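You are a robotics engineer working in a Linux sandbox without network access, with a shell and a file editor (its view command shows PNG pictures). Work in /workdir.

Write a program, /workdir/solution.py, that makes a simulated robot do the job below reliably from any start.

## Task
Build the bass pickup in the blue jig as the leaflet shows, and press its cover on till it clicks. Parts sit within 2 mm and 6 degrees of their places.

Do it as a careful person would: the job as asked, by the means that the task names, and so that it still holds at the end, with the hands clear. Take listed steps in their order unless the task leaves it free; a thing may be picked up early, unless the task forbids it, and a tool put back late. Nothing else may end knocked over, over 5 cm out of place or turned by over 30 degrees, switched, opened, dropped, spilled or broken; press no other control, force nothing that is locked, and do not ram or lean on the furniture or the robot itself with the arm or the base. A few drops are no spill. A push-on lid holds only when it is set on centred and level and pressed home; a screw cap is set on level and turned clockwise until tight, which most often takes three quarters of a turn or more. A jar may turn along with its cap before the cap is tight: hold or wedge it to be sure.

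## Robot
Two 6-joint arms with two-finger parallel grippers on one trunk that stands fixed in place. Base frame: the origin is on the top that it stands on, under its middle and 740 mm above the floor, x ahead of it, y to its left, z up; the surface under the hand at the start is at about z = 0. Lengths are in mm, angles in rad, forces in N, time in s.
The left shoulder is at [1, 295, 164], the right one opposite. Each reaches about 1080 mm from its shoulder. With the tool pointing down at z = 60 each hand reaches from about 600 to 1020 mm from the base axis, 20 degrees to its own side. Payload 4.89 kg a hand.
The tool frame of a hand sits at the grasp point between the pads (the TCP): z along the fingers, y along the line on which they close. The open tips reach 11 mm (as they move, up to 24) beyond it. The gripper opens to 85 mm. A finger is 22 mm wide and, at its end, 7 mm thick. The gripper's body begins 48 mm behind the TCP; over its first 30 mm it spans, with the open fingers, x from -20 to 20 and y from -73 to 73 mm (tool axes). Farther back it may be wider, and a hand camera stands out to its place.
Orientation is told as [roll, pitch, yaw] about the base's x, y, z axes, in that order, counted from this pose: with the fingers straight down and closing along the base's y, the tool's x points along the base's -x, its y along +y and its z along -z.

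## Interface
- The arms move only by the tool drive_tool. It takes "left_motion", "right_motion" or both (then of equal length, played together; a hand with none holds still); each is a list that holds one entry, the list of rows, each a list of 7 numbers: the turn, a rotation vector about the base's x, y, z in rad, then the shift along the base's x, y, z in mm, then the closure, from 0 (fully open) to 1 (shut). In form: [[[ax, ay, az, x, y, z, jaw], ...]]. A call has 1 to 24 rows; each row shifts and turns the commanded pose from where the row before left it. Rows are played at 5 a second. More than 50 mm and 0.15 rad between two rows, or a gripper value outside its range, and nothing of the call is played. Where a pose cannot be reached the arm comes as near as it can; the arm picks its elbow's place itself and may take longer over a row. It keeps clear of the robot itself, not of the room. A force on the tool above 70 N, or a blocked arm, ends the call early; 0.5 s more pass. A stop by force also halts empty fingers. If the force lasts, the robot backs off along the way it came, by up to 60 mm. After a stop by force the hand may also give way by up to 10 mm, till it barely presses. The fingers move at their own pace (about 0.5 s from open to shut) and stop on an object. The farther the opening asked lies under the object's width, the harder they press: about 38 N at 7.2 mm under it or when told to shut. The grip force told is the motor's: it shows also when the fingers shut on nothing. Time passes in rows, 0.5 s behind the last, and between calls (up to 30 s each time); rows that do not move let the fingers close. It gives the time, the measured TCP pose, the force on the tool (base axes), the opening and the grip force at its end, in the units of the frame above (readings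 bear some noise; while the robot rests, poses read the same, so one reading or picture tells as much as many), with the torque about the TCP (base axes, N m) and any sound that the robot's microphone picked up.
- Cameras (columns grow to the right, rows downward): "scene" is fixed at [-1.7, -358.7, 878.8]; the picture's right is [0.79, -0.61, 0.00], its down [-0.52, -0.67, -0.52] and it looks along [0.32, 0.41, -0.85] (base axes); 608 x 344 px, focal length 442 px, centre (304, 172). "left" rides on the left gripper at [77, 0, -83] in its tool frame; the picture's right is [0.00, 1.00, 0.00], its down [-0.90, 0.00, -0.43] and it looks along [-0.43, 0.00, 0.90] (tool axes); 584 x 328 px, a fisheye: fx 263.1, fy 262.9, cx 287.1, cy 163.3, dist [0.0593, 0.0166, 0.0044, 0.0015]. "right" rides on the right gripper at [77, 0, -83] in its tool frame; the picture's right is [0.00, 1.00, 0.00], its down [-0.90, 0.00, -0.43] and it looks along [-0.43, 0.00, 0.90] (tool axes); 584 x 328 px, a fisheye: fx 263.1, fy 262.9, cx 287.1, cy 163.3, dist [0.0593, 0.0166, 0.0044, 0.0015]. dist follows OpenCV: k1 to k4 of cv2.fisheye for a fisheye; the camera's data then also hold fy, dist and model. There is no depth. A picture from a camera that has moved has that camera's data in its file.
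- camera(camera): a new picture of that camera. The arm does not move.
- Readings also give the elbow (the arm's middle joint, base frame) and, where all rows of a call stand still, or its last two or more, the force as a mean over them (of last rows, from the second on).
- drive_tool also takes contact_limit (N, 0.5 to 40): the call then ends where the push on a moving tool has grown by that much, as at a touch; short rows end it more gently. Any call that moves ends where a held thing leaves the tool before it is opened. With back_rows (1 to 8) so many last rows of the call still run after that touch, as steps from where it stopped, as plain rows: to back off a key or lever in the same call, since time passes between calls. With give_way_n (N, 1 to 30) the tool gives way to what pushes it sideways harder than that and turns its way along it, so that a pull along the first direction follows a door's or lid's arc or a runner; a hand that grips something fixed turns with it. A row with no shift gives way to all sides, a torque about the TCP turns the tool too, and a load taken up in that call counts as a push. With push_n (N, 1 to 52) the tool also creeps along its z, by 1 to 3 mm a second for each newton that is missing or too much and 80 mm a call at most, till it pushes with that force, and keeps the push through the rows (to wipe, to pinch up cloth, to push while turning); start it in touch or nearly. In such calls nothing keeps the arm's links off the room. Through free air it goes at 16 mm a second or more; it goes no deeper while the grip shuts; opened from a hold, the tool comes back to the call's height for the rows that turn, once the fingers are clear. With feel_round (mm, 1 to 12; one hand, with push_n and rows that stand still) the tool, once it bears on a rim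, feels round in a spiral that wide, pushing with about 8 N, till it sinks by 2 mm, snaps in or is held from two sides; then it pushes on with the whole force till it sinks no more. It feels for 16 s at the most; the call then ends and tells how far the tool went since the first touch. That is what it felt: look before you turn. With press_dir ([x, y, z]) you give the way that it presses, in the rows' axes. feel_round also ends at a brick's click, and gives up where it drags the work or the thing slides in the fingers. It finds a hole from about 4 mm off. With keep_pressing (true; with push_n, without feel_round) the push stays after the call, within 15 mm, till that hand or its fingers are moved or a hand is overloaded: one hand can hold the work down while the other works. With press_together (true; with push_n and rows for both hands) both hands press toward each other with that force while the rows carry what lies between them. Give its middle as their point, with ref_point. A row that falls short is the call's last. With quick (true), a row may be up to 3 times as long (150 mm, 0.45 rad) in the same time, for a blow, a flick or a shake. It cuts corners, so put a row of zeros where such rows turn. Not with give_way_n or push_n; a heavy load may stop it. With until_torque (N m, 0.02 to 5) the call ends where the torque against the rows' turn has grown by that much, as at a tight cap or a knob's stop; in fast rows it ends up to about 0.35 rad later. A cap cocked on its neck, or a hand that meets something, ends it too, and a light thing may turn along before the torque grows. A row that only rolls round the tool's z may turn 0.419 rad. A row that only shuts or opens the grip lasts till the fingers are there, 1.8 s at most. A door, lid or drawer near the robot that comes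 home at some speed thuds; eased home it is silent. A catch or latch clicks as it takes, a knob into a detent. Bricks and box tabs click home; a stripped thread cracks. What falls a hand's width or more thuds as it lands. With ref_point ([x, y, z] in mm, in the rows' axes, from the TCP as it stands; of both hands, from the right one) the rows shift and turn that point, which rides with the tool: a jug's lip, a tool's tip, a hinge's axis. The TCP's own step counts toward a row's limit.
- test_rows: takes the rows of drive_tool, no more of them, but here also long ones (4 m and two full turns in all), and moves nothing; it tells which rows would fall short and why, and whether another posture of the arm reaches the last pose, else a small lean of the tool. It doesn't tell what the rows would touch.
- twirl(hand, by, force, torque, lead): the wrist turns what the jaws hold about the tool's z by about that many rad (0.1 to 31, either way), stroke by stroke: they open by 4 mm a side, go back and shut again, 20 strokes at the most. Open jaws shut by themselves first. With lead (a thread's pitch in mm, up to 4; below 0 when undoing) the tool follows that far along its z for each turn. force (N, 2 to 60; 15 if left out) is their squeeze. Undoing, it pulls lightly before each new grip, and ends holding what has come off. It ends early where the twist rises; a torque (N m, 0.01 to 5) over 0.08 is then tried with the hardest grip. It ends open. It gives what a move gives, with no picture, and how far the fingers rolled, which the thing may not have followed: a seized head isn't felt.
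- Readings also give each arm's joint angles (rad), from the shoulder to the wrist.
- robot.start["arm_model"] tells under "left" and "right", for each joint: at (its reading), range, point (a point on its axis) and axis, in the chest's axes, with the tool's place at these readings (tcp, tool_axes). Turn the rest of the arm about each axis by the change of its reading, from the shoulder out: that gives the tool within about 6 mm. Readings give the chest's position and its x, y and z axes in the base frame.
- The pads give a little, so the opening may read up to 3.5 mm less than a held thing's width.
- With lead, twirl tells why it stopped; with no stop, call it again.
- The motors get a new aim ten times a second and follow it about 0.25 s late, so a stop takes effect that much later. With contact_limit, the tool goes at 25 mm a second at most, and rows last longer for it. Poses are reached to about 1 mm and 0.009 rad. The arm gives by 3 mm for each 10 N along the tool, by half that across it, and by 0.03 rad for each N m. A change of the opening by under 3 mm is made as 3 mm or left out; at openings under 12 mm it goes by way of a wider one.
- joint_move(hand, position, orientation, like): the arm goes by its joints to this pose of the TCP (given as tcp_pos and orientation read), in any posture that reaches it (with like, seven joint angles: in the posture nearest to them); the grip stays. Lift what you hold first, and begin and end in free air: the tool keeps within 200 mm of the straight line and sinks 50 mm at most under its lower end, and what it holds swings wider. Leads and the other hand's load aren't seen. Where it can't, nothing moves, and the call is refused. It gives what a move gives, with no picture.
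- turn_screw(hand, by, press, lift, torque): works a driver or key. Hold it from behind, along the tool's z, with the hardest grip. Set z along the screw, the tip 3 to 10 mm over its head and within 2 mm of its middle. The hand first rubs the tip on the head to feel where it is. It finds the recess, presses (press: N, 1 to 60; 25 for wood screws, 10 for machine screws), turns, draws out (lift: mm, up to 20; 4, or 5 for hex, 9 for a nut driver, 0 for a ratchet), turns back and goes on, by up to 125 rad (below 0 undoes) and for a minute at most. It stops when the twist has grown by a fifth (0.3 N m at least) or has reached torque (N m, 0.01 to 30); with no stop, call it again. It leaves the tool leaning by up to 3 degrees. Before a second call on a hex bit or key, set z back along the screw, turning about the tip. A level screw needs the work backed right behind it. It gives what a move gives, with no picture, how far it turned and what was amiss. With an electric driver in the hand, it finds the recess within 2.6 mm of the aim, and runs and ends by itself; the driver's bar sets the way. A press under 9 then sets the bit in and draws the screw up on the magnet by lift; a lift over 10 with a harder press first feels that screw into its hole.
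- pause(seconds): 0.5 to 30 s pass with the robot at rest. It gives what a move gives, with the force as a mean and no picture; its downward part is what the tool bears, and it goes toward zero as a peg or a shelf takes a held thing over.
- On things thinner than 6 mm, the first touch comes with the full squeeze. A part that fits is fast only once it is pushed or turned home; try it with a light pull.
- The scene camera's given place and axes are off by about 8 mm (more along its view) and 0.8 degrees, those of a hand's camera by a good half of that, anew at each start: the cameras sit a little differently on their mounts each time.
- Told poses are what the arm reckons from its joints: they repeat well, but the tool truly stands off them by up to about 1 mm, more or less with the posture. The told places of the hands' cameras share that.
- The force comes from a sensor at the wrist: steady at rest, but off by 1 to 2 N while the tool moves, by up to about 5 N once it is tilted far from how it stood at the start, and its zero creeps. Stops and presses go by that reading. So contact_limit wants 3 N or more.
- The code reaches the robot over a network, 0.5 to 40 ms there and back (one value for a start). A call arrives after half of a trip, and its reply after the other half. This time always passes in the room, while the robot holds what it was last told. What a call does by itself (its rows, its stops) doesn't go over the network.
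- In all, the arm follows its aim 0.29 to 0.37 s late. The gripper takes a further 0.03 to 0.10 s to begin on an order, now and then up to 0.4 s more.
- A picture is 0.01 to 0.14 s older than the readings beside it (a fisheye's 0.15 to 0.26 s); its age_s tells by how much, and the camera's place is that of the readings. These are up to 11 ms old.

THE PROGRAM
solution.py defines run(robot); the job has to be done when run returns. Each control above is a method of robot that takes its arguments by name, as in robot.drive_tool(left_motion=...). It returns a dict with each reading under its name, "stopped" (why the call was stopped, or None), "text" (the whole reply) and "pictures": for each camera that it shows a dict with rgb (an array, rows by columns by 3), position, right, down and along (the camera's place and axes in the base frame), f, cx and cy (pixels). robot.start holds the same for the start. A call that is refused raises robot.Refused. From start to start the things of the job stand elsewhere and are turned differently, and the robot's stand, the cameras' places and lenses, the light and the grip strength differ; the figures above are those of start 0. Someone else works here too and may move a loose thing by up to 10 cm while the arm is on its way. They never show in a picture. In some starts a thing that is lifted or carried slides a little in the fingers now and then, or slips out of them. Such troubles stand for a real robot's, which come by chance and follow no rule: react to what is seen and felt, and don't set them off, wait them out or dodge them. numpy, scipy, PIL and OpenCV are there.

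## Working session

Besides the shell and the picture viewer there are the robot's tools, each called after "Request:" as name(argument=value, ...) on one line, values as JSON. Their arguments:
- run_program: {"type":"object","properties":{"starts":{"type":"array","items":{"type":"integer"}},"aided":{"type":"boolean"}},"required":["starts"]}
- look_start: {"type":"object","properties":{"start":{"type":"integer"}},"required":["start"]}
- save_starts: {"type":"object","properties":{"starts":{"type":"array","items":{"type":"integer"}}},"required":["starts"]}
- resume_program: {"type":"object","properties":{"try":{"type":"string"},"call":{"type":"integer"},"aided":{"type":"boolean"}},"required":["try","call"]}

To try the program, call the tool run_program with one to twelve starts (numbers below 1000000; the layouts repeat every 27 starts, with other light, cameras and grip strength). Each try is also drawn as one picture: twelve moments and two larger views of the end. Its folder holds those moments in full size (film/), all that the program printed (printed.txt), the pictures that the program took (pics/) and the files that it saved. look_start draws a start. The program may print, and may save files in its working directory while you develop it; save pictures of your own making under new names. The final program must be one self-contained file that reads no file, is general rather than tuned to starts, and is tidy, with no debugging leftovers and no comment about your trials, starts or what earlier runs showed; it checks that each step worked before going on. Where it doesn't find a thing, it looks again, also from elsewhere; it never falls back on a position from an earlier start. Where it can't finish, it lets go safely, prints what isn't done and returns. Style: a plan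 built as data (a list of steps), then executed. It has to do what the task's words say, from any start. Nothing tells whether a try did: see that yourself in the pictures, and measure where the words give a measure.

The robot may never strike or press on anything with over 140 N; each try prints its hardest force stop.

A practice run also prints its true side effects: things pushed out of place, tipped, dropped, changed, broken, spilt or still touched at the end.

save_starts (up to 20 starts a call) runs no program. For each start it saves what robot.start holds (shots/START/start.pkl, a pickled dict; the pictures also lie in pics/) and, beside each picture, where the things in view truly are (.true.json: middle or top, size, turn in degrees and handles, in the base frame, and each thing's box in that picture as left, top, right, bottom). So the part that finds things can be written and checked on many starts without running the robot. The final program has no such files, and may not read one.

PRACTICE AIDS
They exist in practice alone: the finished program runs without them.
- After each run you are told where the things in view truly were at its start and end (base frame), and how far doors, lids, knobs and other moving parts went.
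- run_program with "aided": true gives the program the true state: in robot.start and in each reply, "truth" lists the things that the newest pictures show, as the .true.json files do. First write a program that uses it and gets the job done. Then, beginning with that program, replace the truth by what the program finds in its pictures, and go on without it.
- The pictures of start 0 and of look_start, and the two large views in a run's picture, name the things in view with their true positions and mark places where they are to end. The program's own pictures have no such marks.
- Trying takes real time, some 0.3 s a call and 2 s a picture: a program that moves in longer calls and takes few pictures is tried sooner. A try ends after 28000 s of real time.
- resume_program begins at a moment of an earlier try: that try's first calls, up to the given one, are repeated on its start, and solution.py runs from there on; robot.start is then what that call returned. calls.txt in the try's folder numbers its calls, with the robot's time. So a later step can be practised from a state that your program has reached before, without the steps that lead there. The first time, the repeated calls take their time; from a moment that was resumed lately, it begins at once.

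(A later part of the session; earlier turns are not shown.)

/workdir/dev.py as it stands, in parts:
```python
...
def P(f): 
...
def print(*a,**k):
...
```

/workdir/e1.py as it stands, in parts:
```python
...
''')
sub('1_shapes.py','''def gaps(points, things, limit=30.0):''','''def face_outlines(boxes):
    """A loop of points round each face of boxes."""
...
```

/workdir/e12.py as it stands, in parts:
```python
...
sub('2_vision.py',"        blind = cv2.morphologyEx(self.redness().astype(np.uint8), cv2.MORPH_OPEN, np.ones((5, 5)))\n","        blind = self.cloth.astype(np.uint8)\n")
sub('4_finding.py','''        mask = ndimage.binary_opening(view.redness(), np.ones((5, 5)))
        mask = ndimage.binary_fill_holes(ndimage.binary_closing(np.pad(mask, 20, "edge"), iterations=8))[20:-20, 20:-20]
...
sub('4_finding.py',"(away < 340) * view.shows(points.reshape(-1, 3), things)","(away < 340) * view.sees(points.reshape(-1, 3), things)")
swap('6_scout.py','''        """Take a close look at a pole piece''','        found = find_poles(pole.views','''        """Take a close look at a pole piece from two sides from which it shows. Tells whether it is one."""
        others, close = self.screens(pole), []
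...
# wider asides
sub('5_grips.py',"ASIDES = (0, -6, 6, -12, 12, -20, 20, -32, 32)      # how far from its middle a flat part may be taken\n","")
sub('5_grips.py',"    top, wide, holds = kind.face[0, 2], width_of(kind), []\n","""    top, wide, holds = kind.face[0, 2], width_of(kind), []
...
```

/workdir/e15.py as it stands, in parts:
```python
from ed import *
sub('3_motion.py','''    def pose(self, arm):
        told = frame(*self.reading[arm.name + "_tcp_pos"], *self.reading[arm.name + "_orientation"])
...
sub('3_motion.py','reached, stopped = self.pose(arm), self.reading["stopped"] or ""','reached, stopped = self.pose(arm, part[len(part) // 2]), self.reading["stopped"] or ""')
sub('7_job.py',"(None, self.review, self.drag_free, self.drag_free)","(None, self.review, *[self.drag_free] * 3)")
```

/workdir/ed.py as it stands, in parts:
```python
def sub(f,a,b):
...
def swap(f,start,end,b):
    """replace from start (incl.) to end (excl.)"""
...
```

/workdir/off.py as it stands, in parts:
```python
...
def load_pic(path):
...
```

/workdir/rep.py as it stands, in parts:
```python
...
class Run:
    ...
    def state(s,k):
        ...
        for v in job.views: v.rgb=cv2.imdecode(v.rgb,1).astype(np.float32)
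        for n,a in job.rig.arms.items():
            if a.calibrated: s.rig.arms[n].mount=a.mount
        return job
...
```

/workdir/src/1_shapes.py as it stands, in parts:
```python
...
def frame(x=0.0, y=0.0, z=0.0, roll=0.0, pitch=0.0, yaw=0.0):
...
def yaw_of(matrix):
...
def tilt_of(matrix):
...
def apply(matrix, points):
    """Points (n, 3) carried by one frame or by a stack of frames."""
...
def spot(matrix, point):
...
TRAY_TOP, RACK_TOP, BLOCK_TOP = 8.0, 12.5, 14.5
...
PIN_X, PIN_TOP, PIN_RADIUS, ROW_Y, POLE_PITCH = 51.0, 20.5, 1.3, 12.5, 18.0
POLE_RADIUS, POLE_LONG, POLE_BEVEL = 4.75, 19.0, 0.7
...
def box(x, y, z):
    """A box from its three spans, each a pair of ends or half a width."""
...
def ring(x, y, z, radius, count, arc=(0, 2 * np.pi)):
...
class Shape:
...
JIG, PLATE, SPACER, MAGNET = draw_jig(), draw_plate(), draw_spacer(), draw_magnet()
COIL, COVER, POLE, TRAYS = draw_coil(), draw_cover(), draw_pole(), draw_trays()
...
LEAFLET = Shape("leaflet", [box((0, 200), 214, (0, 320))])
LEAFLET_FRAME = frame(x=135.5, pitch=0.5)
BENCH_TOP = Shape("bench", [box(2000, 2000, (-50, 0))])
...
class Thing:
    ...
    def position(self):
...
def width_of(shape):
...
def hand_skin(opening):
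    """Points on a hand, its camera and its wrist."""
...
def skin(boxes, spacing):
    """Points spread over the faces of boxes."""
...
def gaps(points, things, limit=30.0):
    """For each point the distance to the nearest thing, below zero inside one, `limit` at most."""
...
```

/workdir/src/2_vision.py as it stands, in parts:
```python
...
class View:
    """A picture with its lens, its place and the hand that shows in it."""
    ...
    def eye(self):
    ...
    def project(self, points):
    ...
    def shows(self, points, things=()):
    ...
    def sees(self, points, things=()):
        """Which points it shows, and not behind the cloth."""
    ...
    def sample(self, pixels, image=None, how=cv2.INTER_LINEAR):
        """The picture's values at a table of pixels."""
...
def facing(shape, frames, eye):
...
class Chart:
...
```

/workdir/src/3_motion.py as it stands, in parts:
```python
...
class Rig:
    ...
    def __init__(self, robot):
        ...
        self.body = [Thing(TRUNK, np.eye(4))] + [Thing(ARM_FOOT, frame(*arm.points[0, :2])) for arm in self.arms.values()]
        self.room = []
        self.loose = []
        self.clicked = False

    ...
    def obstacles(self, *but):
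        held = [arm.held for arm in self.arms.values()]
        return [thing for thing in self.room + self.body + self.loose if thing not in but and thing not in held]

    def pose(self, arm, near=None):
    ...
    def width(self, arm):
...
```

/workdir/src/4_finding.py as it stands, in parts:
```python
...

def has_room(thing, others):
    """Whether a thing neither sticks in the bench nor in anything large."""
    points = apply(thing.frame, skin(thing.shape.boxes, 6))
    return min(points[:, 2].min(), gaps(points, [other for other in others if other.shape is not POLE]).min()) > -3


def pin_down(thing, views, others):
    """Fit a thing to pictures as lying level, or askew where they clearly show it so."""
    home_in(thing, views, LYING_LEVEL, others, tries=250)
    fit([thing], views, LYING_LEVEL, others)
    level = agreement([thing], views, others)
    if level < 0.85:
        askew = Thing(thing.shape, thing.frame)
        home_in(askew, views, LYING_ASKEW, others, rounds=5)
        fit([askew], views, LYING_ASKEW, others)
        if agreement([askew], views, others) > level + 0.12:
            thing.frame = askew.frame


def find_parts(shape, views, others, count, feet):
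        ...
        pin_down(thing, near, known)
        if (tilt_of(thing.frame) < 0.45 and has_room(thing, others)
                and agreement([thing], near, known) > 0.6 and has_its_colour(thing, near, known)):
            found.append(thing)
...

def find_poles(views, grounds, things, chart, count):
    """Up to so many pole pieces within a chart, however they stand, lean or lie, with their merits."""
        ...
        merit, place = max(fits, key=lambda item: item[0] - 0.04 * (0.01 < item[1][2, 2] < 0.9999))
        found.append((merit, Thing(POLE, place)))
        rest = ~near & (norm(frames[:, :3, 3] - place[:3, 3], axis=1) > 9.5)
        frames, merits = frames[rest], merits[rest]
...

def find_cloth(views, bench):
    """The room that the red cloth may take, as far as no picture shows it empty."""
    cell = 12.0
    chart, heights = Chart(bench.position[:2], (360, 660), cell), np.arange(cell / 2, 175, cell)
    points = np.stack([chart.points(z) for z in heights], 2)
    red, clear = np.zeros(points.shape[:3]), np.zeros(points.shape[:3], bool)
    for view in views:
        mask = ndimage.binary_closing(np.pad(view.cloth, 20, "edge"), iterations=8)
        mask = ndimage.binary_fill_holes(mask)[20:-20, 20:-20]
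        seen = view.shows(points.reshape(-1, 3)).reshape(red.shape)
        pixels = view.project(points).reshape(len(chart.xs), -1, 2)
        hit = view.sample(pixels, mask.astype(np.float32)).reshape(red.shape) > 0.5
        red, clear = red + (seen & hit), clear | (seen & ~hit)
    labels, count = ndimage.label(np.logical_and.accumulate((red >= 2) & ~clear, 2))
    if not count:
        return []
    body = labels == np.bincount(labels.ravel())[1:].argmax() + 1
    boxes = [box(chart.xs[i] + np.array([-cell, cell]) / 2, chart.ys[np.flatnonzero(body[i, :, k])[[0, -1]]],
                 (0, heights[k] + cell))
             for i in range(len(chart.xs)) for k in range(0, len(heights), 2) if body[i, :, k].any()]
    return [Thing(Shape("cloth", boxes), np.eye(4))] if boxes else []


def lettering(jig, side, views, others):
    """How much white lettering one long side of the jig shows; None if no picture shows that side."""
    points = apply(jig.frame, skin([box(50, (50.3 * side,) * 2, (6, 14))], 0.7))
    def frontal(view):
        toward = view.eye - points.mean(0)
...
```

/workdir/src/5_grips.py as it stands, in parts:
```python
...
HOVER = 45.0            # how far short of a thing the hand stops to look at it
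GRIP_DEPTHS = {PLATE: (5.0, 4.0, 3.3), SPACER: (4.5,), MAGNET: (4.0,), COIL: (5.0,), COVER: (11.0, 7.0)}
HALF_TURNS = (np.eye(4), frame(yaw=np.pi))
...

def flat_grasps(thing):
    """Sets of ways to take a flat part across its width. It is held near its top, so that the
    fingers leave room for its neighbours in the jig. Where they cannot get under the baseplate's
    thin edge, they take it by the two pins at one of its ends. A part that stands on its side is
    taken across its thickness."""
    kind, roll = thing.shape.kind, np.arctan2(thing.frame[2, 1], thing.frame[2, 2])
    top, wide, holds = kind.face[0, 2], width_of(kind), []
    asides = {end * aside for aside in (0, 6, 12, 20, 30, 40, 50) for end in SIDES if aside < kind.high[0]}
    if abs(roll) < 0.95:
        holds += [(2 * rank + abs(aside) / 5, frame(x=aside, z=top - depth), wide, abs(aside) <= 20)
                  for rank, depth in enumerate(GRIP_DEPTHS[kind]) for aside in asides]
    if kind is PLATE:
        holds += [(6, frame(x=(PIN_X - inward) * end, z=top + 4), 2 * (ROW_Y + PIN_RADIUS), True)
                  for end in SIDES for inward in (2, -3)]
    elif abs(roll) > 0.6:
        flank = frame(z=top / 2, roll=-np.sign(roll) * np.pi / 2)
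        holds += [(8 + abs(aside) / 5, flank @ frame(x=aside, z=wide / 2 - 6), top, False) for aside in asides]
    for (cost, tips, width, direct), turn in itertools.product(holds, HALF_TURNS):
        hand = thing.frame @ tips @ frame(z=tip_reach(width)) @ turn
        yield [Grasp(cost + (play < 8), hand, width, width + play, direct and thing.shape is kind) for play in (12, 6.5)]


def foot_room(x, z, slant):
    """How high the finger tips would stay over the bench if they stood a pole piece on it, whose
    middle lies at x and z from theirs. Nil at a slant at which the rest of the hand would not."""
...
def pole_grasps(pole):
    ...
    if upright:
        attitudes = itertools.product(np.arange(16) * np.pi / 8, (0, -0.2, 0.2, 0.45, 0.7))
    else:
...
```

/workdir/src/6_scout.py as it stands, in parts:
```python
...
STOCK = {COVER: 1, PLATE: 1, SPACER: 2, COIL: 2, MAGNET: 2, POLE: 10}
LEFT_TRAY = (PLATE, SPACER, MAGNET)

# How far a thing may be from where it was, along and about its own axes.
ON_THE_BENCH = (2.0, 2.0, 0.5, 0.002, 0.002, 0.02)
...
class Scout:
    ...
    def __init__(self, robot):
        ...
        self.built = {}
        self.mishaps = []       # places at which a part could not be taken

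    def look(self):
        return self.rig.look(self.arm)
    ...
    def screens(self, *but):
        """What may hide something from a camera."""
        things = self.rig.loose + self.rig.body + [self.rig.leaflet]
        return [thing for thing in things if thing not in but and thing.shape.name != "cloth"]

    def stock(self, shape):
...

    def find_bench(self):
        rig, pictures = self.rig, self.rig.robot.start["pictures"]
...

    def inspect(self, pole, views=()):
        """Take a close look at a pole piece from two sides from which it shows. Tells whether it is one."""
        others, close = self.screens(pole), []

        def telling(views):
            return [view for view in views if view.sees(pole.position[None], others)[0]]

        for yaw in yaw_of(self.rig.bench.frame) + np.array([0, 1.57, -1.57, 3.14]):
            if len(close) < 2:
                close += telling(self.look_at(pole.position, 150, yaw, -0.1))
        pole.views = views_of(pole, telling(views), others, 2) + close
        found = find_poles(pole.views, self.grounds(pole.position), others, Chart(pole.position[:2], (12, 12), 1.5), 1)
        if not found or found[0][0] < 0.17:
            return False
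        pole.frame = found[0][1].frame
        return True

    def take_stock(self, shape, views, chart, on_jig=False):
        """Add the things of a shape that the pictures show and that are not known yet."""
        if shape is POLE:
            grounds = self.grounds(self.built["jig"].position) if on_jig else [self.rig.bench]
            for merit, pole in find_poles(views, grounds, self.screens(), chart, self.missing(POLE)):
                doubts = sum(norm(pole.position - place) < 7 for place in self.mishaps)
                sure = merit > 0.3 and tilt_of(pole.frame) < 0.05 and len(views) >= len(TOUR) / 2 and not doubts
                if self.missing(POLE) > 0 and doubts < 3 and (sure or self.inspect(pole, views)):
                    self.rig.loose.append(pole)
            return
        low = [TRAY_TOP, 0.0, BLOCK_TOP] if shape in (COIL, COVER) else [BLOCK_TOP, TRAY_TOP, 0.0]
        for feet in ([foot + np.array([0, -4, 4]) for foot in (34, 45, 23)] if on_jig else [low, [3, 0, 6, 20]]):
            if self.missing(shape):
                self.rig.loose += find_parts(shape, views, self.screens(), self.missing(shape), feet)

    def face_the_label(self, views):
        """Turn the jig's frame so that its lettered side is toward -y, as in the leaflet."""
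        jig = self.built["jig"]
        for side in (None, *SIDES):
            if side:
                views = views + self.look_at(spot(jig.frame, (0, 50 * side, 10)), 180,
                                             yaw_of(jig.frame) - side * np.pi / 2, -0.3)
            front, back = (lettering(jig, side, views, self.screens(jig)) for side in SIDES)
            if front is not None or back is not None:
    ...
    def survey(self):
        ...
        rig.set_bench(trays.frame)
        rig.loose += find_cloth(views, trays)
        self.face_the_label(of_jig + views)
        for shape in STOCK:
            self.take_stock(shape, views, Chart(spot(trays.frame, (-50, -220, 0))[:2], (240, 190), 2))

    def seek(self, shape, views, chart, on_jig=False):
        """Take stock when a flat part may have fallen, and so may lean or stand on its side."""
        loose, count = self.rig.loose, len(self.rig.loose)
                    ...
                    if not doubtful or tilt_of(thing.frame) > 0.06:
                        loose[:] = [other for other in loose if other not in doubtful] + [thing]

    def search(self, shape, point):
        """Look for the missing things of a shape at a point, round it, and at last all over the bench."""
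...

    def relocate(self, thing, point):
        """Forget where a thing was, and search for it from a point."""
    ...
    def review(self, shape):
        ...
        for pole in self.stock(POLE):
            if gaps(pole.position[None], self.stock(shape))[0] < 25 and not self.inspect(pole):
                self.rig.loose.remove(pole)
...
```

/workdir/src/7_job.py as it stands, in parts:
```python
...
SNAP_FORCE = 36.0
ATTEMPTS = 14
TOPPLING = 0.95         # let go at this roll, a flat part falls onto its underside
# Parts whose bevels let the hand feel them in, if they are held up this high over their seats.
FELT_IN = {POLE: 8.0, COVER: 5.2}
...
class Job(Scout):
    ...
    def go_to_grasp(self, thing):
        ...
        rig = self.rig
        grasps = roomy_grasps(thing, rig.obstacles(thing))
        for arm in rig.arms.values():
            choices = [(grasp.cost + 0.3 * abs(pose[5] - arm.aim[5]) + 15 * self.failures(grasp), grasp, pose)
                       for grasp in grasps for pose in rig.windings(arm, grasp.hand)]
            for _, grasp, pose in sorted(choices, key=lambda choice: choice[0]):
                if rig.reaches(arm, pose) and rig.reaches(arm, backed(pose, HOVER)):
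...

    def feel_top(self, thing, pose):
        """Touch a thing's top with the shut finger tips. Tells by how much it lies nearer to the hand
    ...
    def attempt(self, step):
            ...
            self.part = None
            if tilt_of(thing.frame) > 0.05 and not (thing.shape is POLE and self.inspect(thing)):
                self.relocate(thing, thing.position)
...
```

```bash
cd /workdir && grep -v 'test:' runs/028_start154/log.txt | grep -A9 'confirm.*pole piece True' | grep -v '^--' | awk '{print substr($0,1,170)}' | tail -75
```

```text
   #879 r n3 d [0. 0. 8.]  -> [341.2 303.2  43. ] [   0   -3 3042] F [ 0.7  0.  -2.7] w 8.2  
   #880 r n3 d [ 0.  0. 32.]  -> [340.8 303.9  76.4] [  -2    0 3042] F [ 0.1 -0.1 -1.1] w 0.0 stopped in row 3 (right hand): the held thing left the tool; the commanded 
!! near pole piece 5: the pole piece slipped out of the fingers
   #881 r n3 d [ 0.  0. 25.]  -> [341.  303.8 101.3] [  -3   -2 3042] F [ 0.1  0.  -1.1] w 0.0  
   #883 r n24 d [24.27 -0.06 -3.62]  -> [364.7 303.7  95.9] [  0 251  -2] F [ 0.9 -0.5 -0.7] w 85.0  
 confirm #901 pole piece True [291.94 306.79  12.75  90.    -5.73] 0.61
   #902 r n1 d [  0.17   0.01 -19.66]  -> [291.2 306.5  60.5] [  -2   -2 3042] F [-0.3 -0.2 -0.8] w 19.9  
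   #903 r n5 d [  0.23   0.12 -17.96] co=5 -> [291.  307.   41.9] [  -2   -2 3042] F [ 0.2 -0.7 -0.2] w 19.9  
   #904 r n6 d [ 0.29 -0.03 -6.78] co=4.0 -> [292.1 307.   35.4] [   7    2 3042] F [ 0.1 -0.4 -0.2] w 19.9  
   #905 r n1 d [0. 0. 0.]  -> [292.1 307.   35.5] [   7    2 3042] F [ 0.3 -0.9 -0.2] w 8.2  
   #906 r n3 d [0. 0. 8.]  -> [292.1 306.9  42.9] [   9    2 3044] F [ 0.5  0.  -2.6] w 8.2  
   #907 r n3 d [ 0.  0. 32.]  -> [291.6 306.8  75.5] [   5    2 3042] F [ 0.4  0.1 -3.2] w 8.6  
   #924 r n13 d [-102.92 -171.88   -0.03]  -> [244.9 228.8  75. ] [   4    2 2374] F [-0.5  0.  -0.6] w 0.0 stopped in row 6 (right hand): the held thing left the tool; t
!! near pole piece 5: the pole piece slipped out of the fingers
   #925 r n3 d [ 0.  0. 25.]  -> [244.9 228.7 100.4] [   4    2 2374] F [ 0.4  0.  -0.8] w 0.0  
 confirm #952 pole piece True [277.02 213.4   24.68  90.   105.  ] 0.18
   #953 r n1 d [  0.18  -0.26 -19.89]  -> [275.9 217.7  72.3] [  -2    0 1867] F [-0.7  0.  -0.4] w 19.9  
   #954 r n5 d [  0.01  -0.13 -17.92] co=5 -> [276.4 217.8  64.2] [  -3    0 1867] F [-0.4 -0.4  0.4] w 19.9 STOP 
   #955 r n4 d [-0.01 -0.   25.  ]  -> [276.  217.3  88.3] [  -2    0 1867] F [-0.3  0.1 -1.2] w 19.9  
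!! near pole piece 5: the hand met something before it got to the pole piece
   #956 r n3 d [ 0.  0. 25.]  -> [275.8 217.3 113.4] [  -2    0 1867] F [ 0.1 -0.4 -1.2] w 19.9  
   #958 r n18 d [24.97 -3.9   5.98]  -> [302.4 213.9 120. ] [  2 249  -1] F [0.3 0.  0. ] w 85.0  
   #961 r n14 d [-4.29 88.71 -0.07]  -> [296.8 303.  119.7] [   3  250 1569] F [ 0.3 -0.4 -0.7] w 85.0  
   #964 r n24 d [   0.1  -177.95    0.02]  -> [296.8 125.4 119.5] [    0   248 -1571] F [-0.4 -0.1  0.4] w 85.0  
   #965 r n1 d [0. 0. 0.]  -> [296.8 125.8 119.9] [    0   248 -1569] F [-0.5 -0.4  0.3] w 85.0  
 confirm #1017 pole piece True [300.49 355.93  12.75  90.   155.26] 0.17
   #1018 r n1 d [  0.97  -1.66 -20.05]  -> [299.7 356.4  61.4] [  -2   -4 2843] F [ 0.1 -0.9 -0.7] w 20.7  
   #1019 r n5 d [  0.25  -0.11 -18.23] co=5 -> [300.5 356.5  43.3] [  -2   -4 2843] F [-0.3  0.  -0.3] w 20.7  
   #1020 r n6 d [ 0.01 -0.14 -7.2 ] co=4.0 -> [300.6 356.5  42. ] [   0   -5 2843] F [-0.2 -0.8  0.7] w 20.7 STOP 
   #1021 r n4 d [ 0.02 -0.02 25.  ]  -> [300.6 356.7  67.1] [   5    0 2843] F [ 0.5 -0.5 -0.6] w 20.7  
!! near pole piece 5: the hand met something before it got to the pole piece
   #1022 r n3 d [ 0.  0. 25.]  -> [300.5 356.7  91.6] [   4    0 2843] F [ 0.6 -0.4 -1.1] w 20.7  
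   #1024 r n24 d [23.82 -0.49  5.86]  -> [323.5 356.8  98.4] [ -4 251   4] F [ 0.5 -0.4 -0.1] w 85.0  
   #1025 r n1 d [0. 0. 0.]  -> [323.5 356.8  98.4] [ -4 251   4] F [ 0.2 -0.4  0. ] w 85.0  
   #1028 r n16 d [-3.59 64.71 10.35]  -> [319.4 420.9 108.6] [   0   -4 1573] F [-0.7  0.2 -1.2] w 85.0  
 confirm #1042 pole piece True [304.32 353.43  17.5    0.     0.     0.  ] 0.17
   #1043 r n1 d [ -0.15   0.1  -20.21]  -> [304.2 352.8  71.5] [   3    2 1567] F [ 0.1 -0.5 -0.5] w 19.9  
   #1044 r n5 d [  0.07   0.19 -18.03] co=5 -> [303.5 353.1  53.8] [   4    2 1576] F [ 0.4  0.1 -0.3] w 19.9  
   #1045 r n6 d [ 0.28  0.1  -7.12] co=4.0 -> [304.5 353.4  46.3] [   4    2 1576] F [-0.8 -0.7  0.2] w 19.9  
   #1046 r n1 d [0. 0. 0.]  -> [304.5 353.3  46.5] [  -5    0 1576] F [ 0.7 -1.   0.1] w 0.0  
   #1047 r n1 d [0. 0. 0.]  -> [304.5 353.3  46.4] [  -5    0 1576] F [ 0.1 -0.1 -0.2] w 20.7  
!! near pole piece 5: the fingers missed the pole piece
   #1048 r n3 d [ 0.  0. 25.]  -> [304.4 353.1  71.2] [  -5    0 1576] F [-0.4 -0.3 -1.2] w 20.7  
   #1050 r n16 d [23.73  0.15 26.42]  -> [328.3 353.1  97.4] [  2 248   2] F [ 0.5  0.  -0.8] w 85.0  
   #1053 r n15 d [-3.88 65.08 10.64]  -> [324.4 417.5 108.5] [  -2    2 1562] F [ 0.2 -0.4 -0.9] w 85.0  
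 confirm #1067 pole piece True [261.49 357.93  17.5    0.     0.     0.  ] 0.31
   #1068 r n1 d [  0.23  -0.38 -19.97]  -> [261.4 358.6  71.4] [  -2    0 1571] F [0.2 0.3 0. ] w 20.7  
   #1069 r n5 d [  0.06  -0.2  -18.  ] co=5 -> [261.4 358.3  53.5] [  -2    0 1571] F [ 0.  -0.2 -0.6] w 20.7  
   #1070 r n6 d [ 0.06 -0.11 -7.03] co=4.0 -> [261.5 358.5  46.8] [   7    2 1571] F [ 0.4 -0.3 -0.1] w 20.7  
   #1071 r n1 d [0. 0. 0.]  -> [261.8 358.9  49.5] [   7    0 1571] F [-0.2 -0.2  5.4] w 0.0  
   #1072 r n1 d [0. 0. 0.]  -> [261.8 358.9  49.4] [   7    2 1571] F [-0.4  0.6 -1.4] w 20.7  
!! near pole piece 5: the fingers missed the pole piece
   #1073 r n3 d [ 0.  0. 25.]  -> [262.1 358.2  71.8] [   7    0 1571] F [-0.3  0.5 -1. ] w 20.7  
   #1075 r n16 d [23.58 -0.36 25.56]  -> [285.7 358.1  97. ] [  2 255  -2] F [-0.2 -0.4 -0.3] w 85.0  
   #1078 r n16 d [-3.95 64.93 10.77]  -> [281.4 422.6 108. ] [  -2    3 1567] F [ 0.1 -0.6 -1. ] w 85.0  
 confirm #1092 pole piece True [264.49 359.1   17.5    0.     0.     0.  ] 0.32
   #1093 r n1 d [  0.22  -0.27 -19.94]  -> [264.8 359.6  71.9] [   0   -2 1180] F [ 0.3 -0.2 -0.8] w 20.3  
   #1094 r n5 d [ -0.06  -0.16 -18.15] co=5 -> [264.8 359.4  53.4] [   0   -2 1180] F [ 0.1  0.  -0.4] w 20.3  
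   #1095 r n6 d [-0.06 -0.1  -7.  ] co=4.0 -> [264.7 359.5  46.4] [   0   -2 1180] F [ 0.  -0.4  0. ] w 20.3  
   #1096 r n1 d [0. 0. 0.]  -> [264.8 359.4  46.4] [  -2   -2 1180] F [ 0.3 -0.6  0. ] w 8.2  
   #1097 r n3 d [0. 0. 8.]  -> [264.7 359.4  53.9] [   2   -3 1180] F [ 0.8 -0.1 -2.7] w 8.2  
   #1098 r n3 d [ 0.  0. 32.]  -> [264.8 359.4  87.1] [   0    0 1180] F [-0.2 -0.4 -3. ] w 8.2  
   #1100 r n10 d [   4.2  -269.45   29.63]  -> [266.7 267.   96.5] [   3    0 1312] F [ 0.2 -0.4 -1. ] w 0.0 stopped in row 3 (right hand): the held thing left the tool; 
!! near pole piece 5: the pole piece slipped out of the fingers
   #1101 r n3 d [ 0.  0. 25.]  -> [266.6 267.1 121.5] [   2    0 1312] F [-0.1  0.6 -1. ] w 0.0  
 confirm #1138 pole piece True [225.07 328.29  17.5    0.     0.     0.  ] 0.31
   #1139 r n1 d [  1.81  -0.31 -19.76]  -> [225.4 327.9  71.9] [  -2    2 2356] F [-0.4 -0.2 -0.2] w 20.7  
   #1140 r n5 d [ -0.08   0.14 -18.15] co=5 -> [225.2 327.9  53.5] [  -2    2 2354] F [ 0.3  0.1 -0.6] w 20.7  
   #1141 r n6 d [-0.02  0.14 -7.03] co=4.0 -> [225.6 328.2  46.4] [  -2    2 2354] F [ 0.  -0.2  0.2] w 20.7  
   #1142 r n1 d [0. 0. 0.]  -> [225.5 328.2  46.5] [  -2    0 2356] F [-0.4  0.  -0.3] w 12.9  
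   #1143 r n1 d [0. 0. 0.]  -> [225.6 328.2  46.6] [  -2    2 2356] F [ 0.1 -0.5 -0.4] w 20.7  
!! near pole piece 5: the fingers missed the pole piece
!! Stopped: the near pole piece 5 could not be fitted
!! Not done: near pole piece 5, cover
   #1145 r n24 d [  89.68 -613.26  372.09]  -> [ 314.8 -285.3  418.3] [ 3 -3  0] F [ 0.1  0.1 -1. ] w 20.7  
```

```bash
cd /workdir && cat > e2.py <<'EOF'
from ed import *
sub('1_shapes.py','LEAFLET_FRAME = frame(x=135.5, pitch=0.5)','LEAFLET_FRAME = frame(x=137, pitch=0.5)')
# B
sub('4_finding.py','''def find_poles(views, grounds, things, chart, count):''','''def looks_like_steel(place, views, things):
    """Whether the pictures show some grey where a pole piece would be, as they do not on wood."""
    points = np.vstack([ring(0, 0, z, POLE_RADIUS, 7, (-1, 1)) for z in np.linspace(-8, 8, 7)] + [POLE.face @ np.eye(3, 7)])
    shares = []
    for view in views:
        if view.sees(place[None, :3, 3], things)[0]:
            pixels = view.project(apply(facing(POLE, place, view.eye), points[:, :3]))
            red, _, blue = np.log(view.sample(pixels[None])[0] + 10).T
            shares.append((abs(red - blue) < 0.25).mean())
    return sum(shares) > 0.06 * len(shares)


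def find_poles(views, grounds, things, chart, count):''')
sub('4_finding.py','''    points = np.vstack([ring(0, 0, z, POLE_RADIUS, 7, (-1, 1)) for z in np.linspace(-8, 8, 7)] + [POLE.face @ np.eye(3, 7)])
''','''    points = np.vstack([ring(0, 0, z, POLE_RADIUS, 7, (-1, 1))[:, :3] for z in np.linspace(-8, 8, 7)] + [POLE.face])
''')
sub('4_finding.py','''facing(POLE, place, view.eye), points[:, :3]))''','''facing(POLE, place, view.eye), points))''')
sub('4_finding.py','''        found.append((merit, Thing(POLE, place)))
''','''        if looks_like_steel(place, views, things):
            found.append((merit, Thing(POLE, place)))
''')
sub('6_scout.py','''        self.mishaps = []       # places at which a part could not be taken
''','''        self.mishaps = []       # places at which a part could not be taken
        self.faint = []         # what may be pole pieces, with their merits
''')
swap('6_scout.py','''    def inspect(self, pole, views=()):''','''        low = [TRAY_TOP''','''    def inspect(self, pole, views=()):
        """Take a close look at a pole piece from two sides from which it shows. Tells its merit."""
        others, close = self.screens(pole), []

        def telling(views):
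            return [view for view in views if view.sees(pole.position[None], others)[0]]

        for yaw in yaw_of(self.rig.bench.frame) + np.array([0, 1.57, -1.57, 3.14]):
            if len(close) < 2:
                close += telling(self.look_at(pole.position, 150, yaw, -0.1))
        pole.views = views_of(pole, telling(views), others, 2) + close
        found = find_poles(pole.views, self.grounds(pole.position), others, Chart(pole.position[:2], (12, 12), 1.5), 1)
        if not found:
            return 0.0
        pole.frame = found[0][1].frame
        return found[0][0]

    def is_new(self, pole, others):
        return all(norm(pole.position - other.position) > 9 for other in others)

    def count_poles(self, views, chart, grounds):
        """Add the pole pieces that the pictures clearly show, and note those that they show faintly."""
        for merit, pole in find_poles(views, grounds, self.screens(), chart, self.missing(POLE)):
            doubts = sum(norm(pole.position - place) < 7 for place in self.mishaps)
            if not self.missing(POLE) or doubts >= 3 or not self.is_new(pole, [other for _, other in self.faint]):
                continue
            if doubts or merit < CLEAR_POLE or tilt_of(pole.frame) > 0.05 or len(views) < len(TOUR) / 2:
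                merit = self.inspect(pole, views)
            if merit > CLEAR_POLE and self.is_new(pole, self.stock(POLE)):
                self.rig.loose.append(pole)
            elif merit > FAINT_POLE:
                self.faint.append((merit - 0.03 * doubts, pole))

    def accept_faint(self):
        """Take the best of the faint sightings for those pole pieces that were seen nowhere else."""
        for _, pole in sorted(self.faint, key=lambda item: -item[0]):
            if self.missing(POLE) and self.is_new(pole, self.stock(POLE)):
                self.rig.loose.append(pole)
        self.faint = []

    def take_stock(self, shape, views, chart, on_jig=False):
        """Add the things of a shape that the pictures show and that are not known yet."""
        if shape is POLE:
            return self.count_poles(views, chart, self.grounds(self.built["jig"].position) if on_jig else [self.rig.bench])
''')
sub('6_scout.py','''LEFT_TRAY = (PLATE, SPACER, MAGNET)
''','''LEFT_TRAY = (PLATE, SPACER, MAGNET)
FAINT_POLE, CLEAR_POLE = 0.17, 0.27     # merits from which on a sighting may be a pole piece, and is one
''')
sub('6_scout.py','''(240, 190), 2))

''','''(240, 190), 2))
        self.accept_faint()

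''')
swap('6_scout.py','''    def search(self, shape, point):''','''    def relocate''','''    def rounds(self, point, on_jig):
        """Ever more pictures, each lot with a chart of what it covers: of a point, of the bench round
        it, and of the two halves of the bench."""
        views, (x0, y0, _), bench = [], point, self.rig.bench.frame
        for reach, stops in ((50, [(-30, 0, 0), (20, 35, 1.57), (20, -35, -1.57)]),
                             (170, [(90, 0, 0), (0, -90, -1.57), (-90, 0, 0), (0, 90, 1.57)])):
            views += [view for x, y, yaw in stops for view in self.look_at([x0 + x, y0 + y, 8 + 22 * on_jig], 190, yaw)]
            yield views, Chart((x0, y0), (reach, reach), 2), on_jig
        for side in sorted(SIDES, key=lambda side: -side * (y0 - bench[1, 3])):
            views = [view for x, y, yaw in SWEEP for view in self.look_at(spot(bench, (x, y * side, 0)), 230, yaw * side)]
            yield views, Chart(spot(bench, (-50, 240 * side, 0))[:2], (290, 300), 2), False

    def search(self, shape, point):
        """Look for the missing things of a shape, ever farther from a point."""
        for views, chart, on_jig in self.rounds(point, len(self.grounds([*point[:2], 0])) > 1):
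            self.seek(shape, views, chart, on_jig)
            if not self.missing(shape):
                break
        self.accept_faint()

''')
sub('6_scout.py','''< 25 and not self.inspect(pole):''','''< 25 and self.inspect(pole) < FAINT_POLE:''')
sub('7_job.py','''not (thing.shape is POLE and self.inspect(thing)):''','''not (thing.shape is POLE and self.inspect(thing) > FAINT_POLE):''')
# C, D
swap('4_finding.py','def has_room(thing, others):','def pin_down(','''def has_room(thing, others):
    """Whether a thing neither sticks in the bench nor in anything large."""
    others = [other for other in others if other.shape is not POLE]
    points = apply(thing.frame, skin(thing.shape.boxes, 6))
    core = np.vstack([low + (high - low) * np.linspace((0.1, 0.5, 0.5), (0.9, 0.5, 0.5), 9) for low, high in thing.shape.boxes])
    return min(points[:, 2].min(), gaps(points, others).min()) > -3 and (gaps(apply(thing.frame, core), others) < 0).mean() < 0.25


def lift_to_ground(thing, trays):
    """Raise a thing that seems to be sunk a little into the bench or a tray."""
    points = apply(thing.frame, skin(thing.shape.boxes, 6))
    feet = points[points[:, 2] < points[:, 2].min() + 1]
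    sunk = ground([trays], feet) - feet[:, 2]
    thing.frame = frame(z=sunk[sunk < 3].max(initial=0)) @ thing.frame


''')
sub('4_finding.py','''and has_room(thing, others)
''','''and has_room(thing, known)
''')
sub('6_scout.py','''                self.rig.loose += find_parts(shape, views, self.screens(), self.missing(shape), feet)
''','''                for thing in find_parts(shape, views, self.screens(), self.missing(shape), feet):
                    self.add(thing)
''')
sub('6_scout.py','''                        loose[:] = [other for other in loose if other not in doubtful] + [thing]
''','''                        loose[:] = [other for other in loose if other not in doubtful]
                        self.add(thing)
''')
sub('6_scout.py','''    def find_bench(self):''','''    def add(self, thing):
        lift_to_ground(thing, self.rig.bench)
        self.rig.loose.append(thing)

    def find_bench(self):''')
sub('5_grips.py','''GRIP_DEPTHS = {PLATE: (5.0, 4.0, 3.3), SPACER: (4.5,), MAGNET: (4.0,), COIL: (5.0,), COVER: (11.0, 7.0)}''',
 '''GRIP_DEPTHS = {PLATE: (5.0, 4.0, 3.3), SPACER: (4.5, 3.0), MAGNET: (4.0, 2.8), COIL: (5.0,), COVER: (11.0, 7.0)}''')
swap('5_grips.py','def flat_grasps(thing):','    for (cost, tips','''def flat_grasps(thing):
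    """Sets of ways to take a flat part across its width. It is held near its top, so that the
    fingers leave room for its neighbours in the jig. Where they cannot get under the baseplate's
    thin edge, they take it by the two pins at one of its ends. A part that stands on its side is
    taken across its thickness, and one that leans may be taken from straight above."""
    kind, roll = thing.shape.kind, np.arctan2(thing.frame[2, 1], thing.frame[2, 2])
    top, wide, holds = kind.face[0, 2], width_of(kind), []
    asides = {end * aside for aside in (0, 6, 12, 20, 30, 40, 50) for end in SIDES if aside < kind.high[0]}
    if abs(roll) < 0.95:
        holds += [(GRIP_COSTS[kind] * rank + abs(aside) / 5, frame(x=aside, z=top - depth), wide, abs(aside) <= 20)
                  for rank, depth in enumerate(GRIP_DEPTHS[kind]) for aside in asides]
    if kind is PLATE:
        holds += [(6, frame(x=(PIN_X - inward) * end, z=top + 4), 2 * (ROW_Y + PIN_RADIUS), True)
                  for end in SIDES for inward in (2, -3)]
    elif abs(roll) > 0.6:
        flank = frame(z=top / 2, roll=-np.sign(roll) * np.pi / 2)
        holds += [(14 - depth + abs(aside) / 5, flank @ frame(x=aside, z=wide / 2 - depth), top, False)
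                  for depth in (6, 3.5) for aside in asides]
    if kind is not PLATE and 0.15 < abs(roll) < 0.95:
        sine, cosine = abs(np.sin(roll)), np.cos(roll)
        plumb = frame(z=top / 2, roll=-roll)
        holds += [(18 - depth + abs(aside) / 5, plumb @ frame(x=aside, z=cosine * (top / 2 - depth) - sine * wide / 2),
                   wide * cosine + top * sine, False) for depth in (4, 2) for aside in asides]
''')
sub('5_grips.py','GRIP_COSTS[kind] * rank','2 * rank')
EOF
python e2.py && python t75.py
```

```text
[485, 488, 492, 495, 498, 502] [689, 692, 696, 699, 703, 706, 710, 713, 716, 719, 722, 725, 728, 733]
[314.11 135.32  -0.  ]
   0.14 [338.68 188.85  24.36   3.72  90.     0.  ]
inspect
   0.16 [338.68 183.85  24.36   7.73  90.     0.  ]
[703, 706, 710, 713, 716, 719, 722]
stage2
   0.2 [433.32 183.68   9.5    0.     0.     0.  ]
at the true place
   0.2 [433.32 183.68   9.5    0.     0.     0.  ]
[125.91  46.61   5.  ]
moved leaflet
   0.29 [439.18 182.82   4.75   3.72  90.     0.  ]
   0.17 [432.02 183.68   9.5    0.     0.     0.  ]
   0.16 [439.18 196.68   4.75 -84.45  90.     0.  ]
```

```bash
cd /workdir && cat > e3.py <<'EOF'
from ed import *
swap('4_finding.py','def find_cloth(views, bench):','def lettering(','''def find_cloth(views, bench):
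    """The room that the red cloth may take: round where the pictures show it, all that none shows empty."""
    cell = 12.0
    chart, heights = Chart(bench.position[:2], (360, 660), cell), np.arange(cell / 2, 170, cell)
    points = np.stack([chart.points(z) for z in heights], 2)
    red, clear = np.zeros(points.shape[:3]), np.zeros(points.shape[:3], bool)
    for view in views:
        labels, _ = ndimage.label(view.cloth)
        patches, mask = view.cloth & (np.bincount(labels.ravel()) > 150)[labels], np.zeros(labels.shape, np.float32)
        if patches.any():
            cv2.fillConvexPoly(mask, cv2.convexHull(np.argwhere(patches)[:, ::-1].astype(np.int32)), 1)
        seen = view.shows(points.reshape(-1, 3)).reshape(red.shape)
        hit = view.sample(view.project(points).reshape(len(chart.xs), -1, 2), mask).reshape(red.shape) > 0.5
        red, clear = red + (seen & hit), clear | (seen & ~hit)
    labels, count = ndimage.label(np.logical_and.accumulate((red >= 2) & ~clear, 2))
    if not count:
        return []
    core = labels == np.bincount(labels.ravel())[1:].argmax() + 1
    footprint = ndimage.binary_dilation(core[..., 0], iterations=10, mask=~clear[..., 0])
    body = np.logical_and.accumulate(~clear & footprint[..., None], 2)
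    boxes = [box(chart.xs[i] + np.array([-cell, cell]) / 2, chart.ys[np.flatnonzero(body[i, :, k])[[0, -1]]],
                 (0, heights[k] + cell))
             for i in range(len(chart.xs)) for k in range(0, len(heights), 2) if body[i, :, k].any()]
    return [Thing(Shape("cloth", boxes), np.eye(4))]


''')
sub('3_motion.py','''        self.room = []
        self.loose = []
''','''        self.room, self.cloth, self.loose = [], [], []
''')
sub('3_motion.py','''        return [thing for thing in self.room + self.body + self.loose if thing not in but and thing not in held]
''','''        things = self.room + self.body + self.cloth + self.loose
        return [thing for thing in things if thing not in but and thing not in held]
''')
sub('6_scout.py','''        things = self.rig.loose + self.rig.body + [self.rig.leaflet]
        return [thing for thing in things if thing not in but and thing.shape.name != "cloth"]
''','''        return [thing for thing in (*self.rig.loose, *self.rig.body, self.rig.leaflet) if thing not in but]
''')
sub('6_scout.py','rig.loose += find_cloth(views, trays)','rig.cloth = find_cloth(views, trays)')
sub('5_grips.py','(0, -0.2, 0.2, 0.45, 0.7))','(0, -0.2, 0.2, -0.42, 0.45, 0.7))')
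sub('7_job.py','''        grasps = roomy_grasps(thing, rig.obstacles(thing))
        for arm in rig.arms.values():
            choices = [(grasp.cost + 0.3 * abs(pose[5] - arm.aim[5]) + 15 * self.failures(grasp), grasp, pose)
                       for grasp in grasps for pose in rig.windings(arm, grasp.hand)]
''','''        grasps = [grasp._replace(cost=grasp.cost + 15 * self.failures(grasp) + self.cloth_risk(grasp))
                  for grasp in roomy_grasps(thing, rig.obstacles(thing))]
        for arm in rig.arms.values():
            choices = [(grasp.cost + 0.3 * abs(pose[5] - arm.aim[5]), grasp, pose)
                       for grasp in grasps for pose in rig.windings(arm, grasp.hand)]
''')
sub('7_job.py','''    def feel_top(self''','''    def cloth_risk(self, grasp):
        """By how much the hand would come too near to the cloth, whose shape is only roughly known."""
        return CLOTH_MARGIN - gaps(apply(grasp.hand, hand_skin(grasp.opening)), self.rig.cloth, CLOTH_MARGIN).min()

    def feel_top(self''')
sub('7_job.py','''ATTEMPTS = 14
''','''ATTEMPTS = 14
CLOTH_MARGIN = 18.0
''')
EOF
python e3.py && python - <<'EOF'
import re
s=open('/workdir/rep.py').read()
s=s.replace("        for n,a in job.rig.arms.items():\n            if a.calibrated","        if not hasattr(job.rig,'cloth'):\n            job.rig.cloth=[t for t in job.rig.loose if t.shape.name=='cloth']; job.rig.loose=[t for t in job.rig.loose if t.shape.name!='cloth']; job.faint=[]; job.rig.set_bench(job.rig.bench.frame)\n        for n,a in job.rig.arms.items():\n            if a.calibrated")
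open('/workdir/rep.py','w').write(s)
EOF
cat > t79.py <<'EOF'
from t77 import *
ims=[]
for d in sorted(glob.glob('runs/028_*')):
    R=Run(d); job,views,V=tour_views(R); t0=time.time(); cl=find_cloth(views,job.rig.bench)
    sc=View(load_pic(d+'/pics/000_scene.png')); b=job.rig.bench.position
    print(d,len(cl[0].shape.boxes),[(np.r_[c.shape.low-b,c.shape.high-b]).round() for c in cl],round(time.time()-t0,1))
    ims.append(paint(sc,cl,d[-3:]))
    if d.endswith('140'):
        job.rig.cloth=cl
        for t in job.stock(POLE):
            if gaps(t.position[None],cl,60.)[0]<60:
                print(' pole',P(t.frame),gaps(t.position[None],cl,60.)[0])
                G=[(g.cost+job.cloth_risk(g),job.cloth_risk(g),g) for g in roomy_grasps(t,job.rig.obstacles(t))]
                for c,r,g in sorted(G,key=lambda g:g[0])[:6]: print('   ',round(c,1),round(r,1),P(g.hand),g.direct,[job.rig.reaches(job.arm,p) for p in job.rig.windings(job.arm,g.hand)])
cv2.imwrite('v/a.png',np.vstack([np.hstack(ims[i:i+3]) for i in range(0,len(ims),3)])[...,::-1])
EOF
python t79.py
```

```text
runs/028_start111 140 [array([  54., -648.,    0.,  294., -312.,  162.])] 2.0
runs/028_start132 154 [array([  54., -648.,    0.,  318., -312.,  162.])] 1.8
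runs/028_start139 168 [array([  54., -648.,    0.,  342., -312.,  162.])] 1.9
runs/028_start140 168 [array([  54., -636.,    0.,  342., -312.,  162.])] 1.8
 pole [ 484.81 -202.6    17.5     0.      0.      0.  ] 36.48581394740347
 pole [ 375.13 -219.1     9.5     0.      0.      0.  ] 53.943602075712654
    3.4 0.0 [ 369.39 -219.1    37.82    0.    -11.46    0.  ] True [np.True_]
    3.4 0.0 [ 372.93 -213.79   37.82    0.    -11.46  -67.5 ] True [np.True_]
    3.4 0.0 [ 371.07 -215.04   37.82    0.    -11.46  -45.  ] True [np.True_]
    3.4 0.0 [ 369.83 -216.9    37.82   -0.    -11.46  -22.5 ] True [np.True_]
    4.5 3.4 [ 375.13 -219.1    38.4     0.      0.    -45.  ] True [np.True_]
    6.7 5.6 [ 375.13 -219.1    38.4     0.      0.    -22.5 ] True [np.True_]
 pole [ 496.61 -198.92   17.5     0.      0.      0.  ] 33.40186069284026
runs/028_start141 161 [array([  54., -648.,    0.,  330., -312.,  162.])] 1.8
runs/028_start142 161 [array([  54., -636.,    0.,  330., -312.,  162.])] 1.8
runs/028_start144 154 [array([  54., -648.,    0.,  318., -312.,  162.])] 1.8
runs/028_start153 140 [array([  54., -636.,    0.,  294., -312.,  162.])] 1.8
runs/028_start154 168 [array([  54., -612.,    0.,  342., -312.,  162.])] 1.9
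runs/028_start155 175 [array([  54., -648.,   -0.,  354., -312.,  162.])] 1.8
runs/028_start156 182 [array([  54., -624.,    0.,  366., -312.,  162.])] 1.8
runs/028_start158 154 [array([  54., -648.,    0.,  318., -312.,  162.])] 1.9
```

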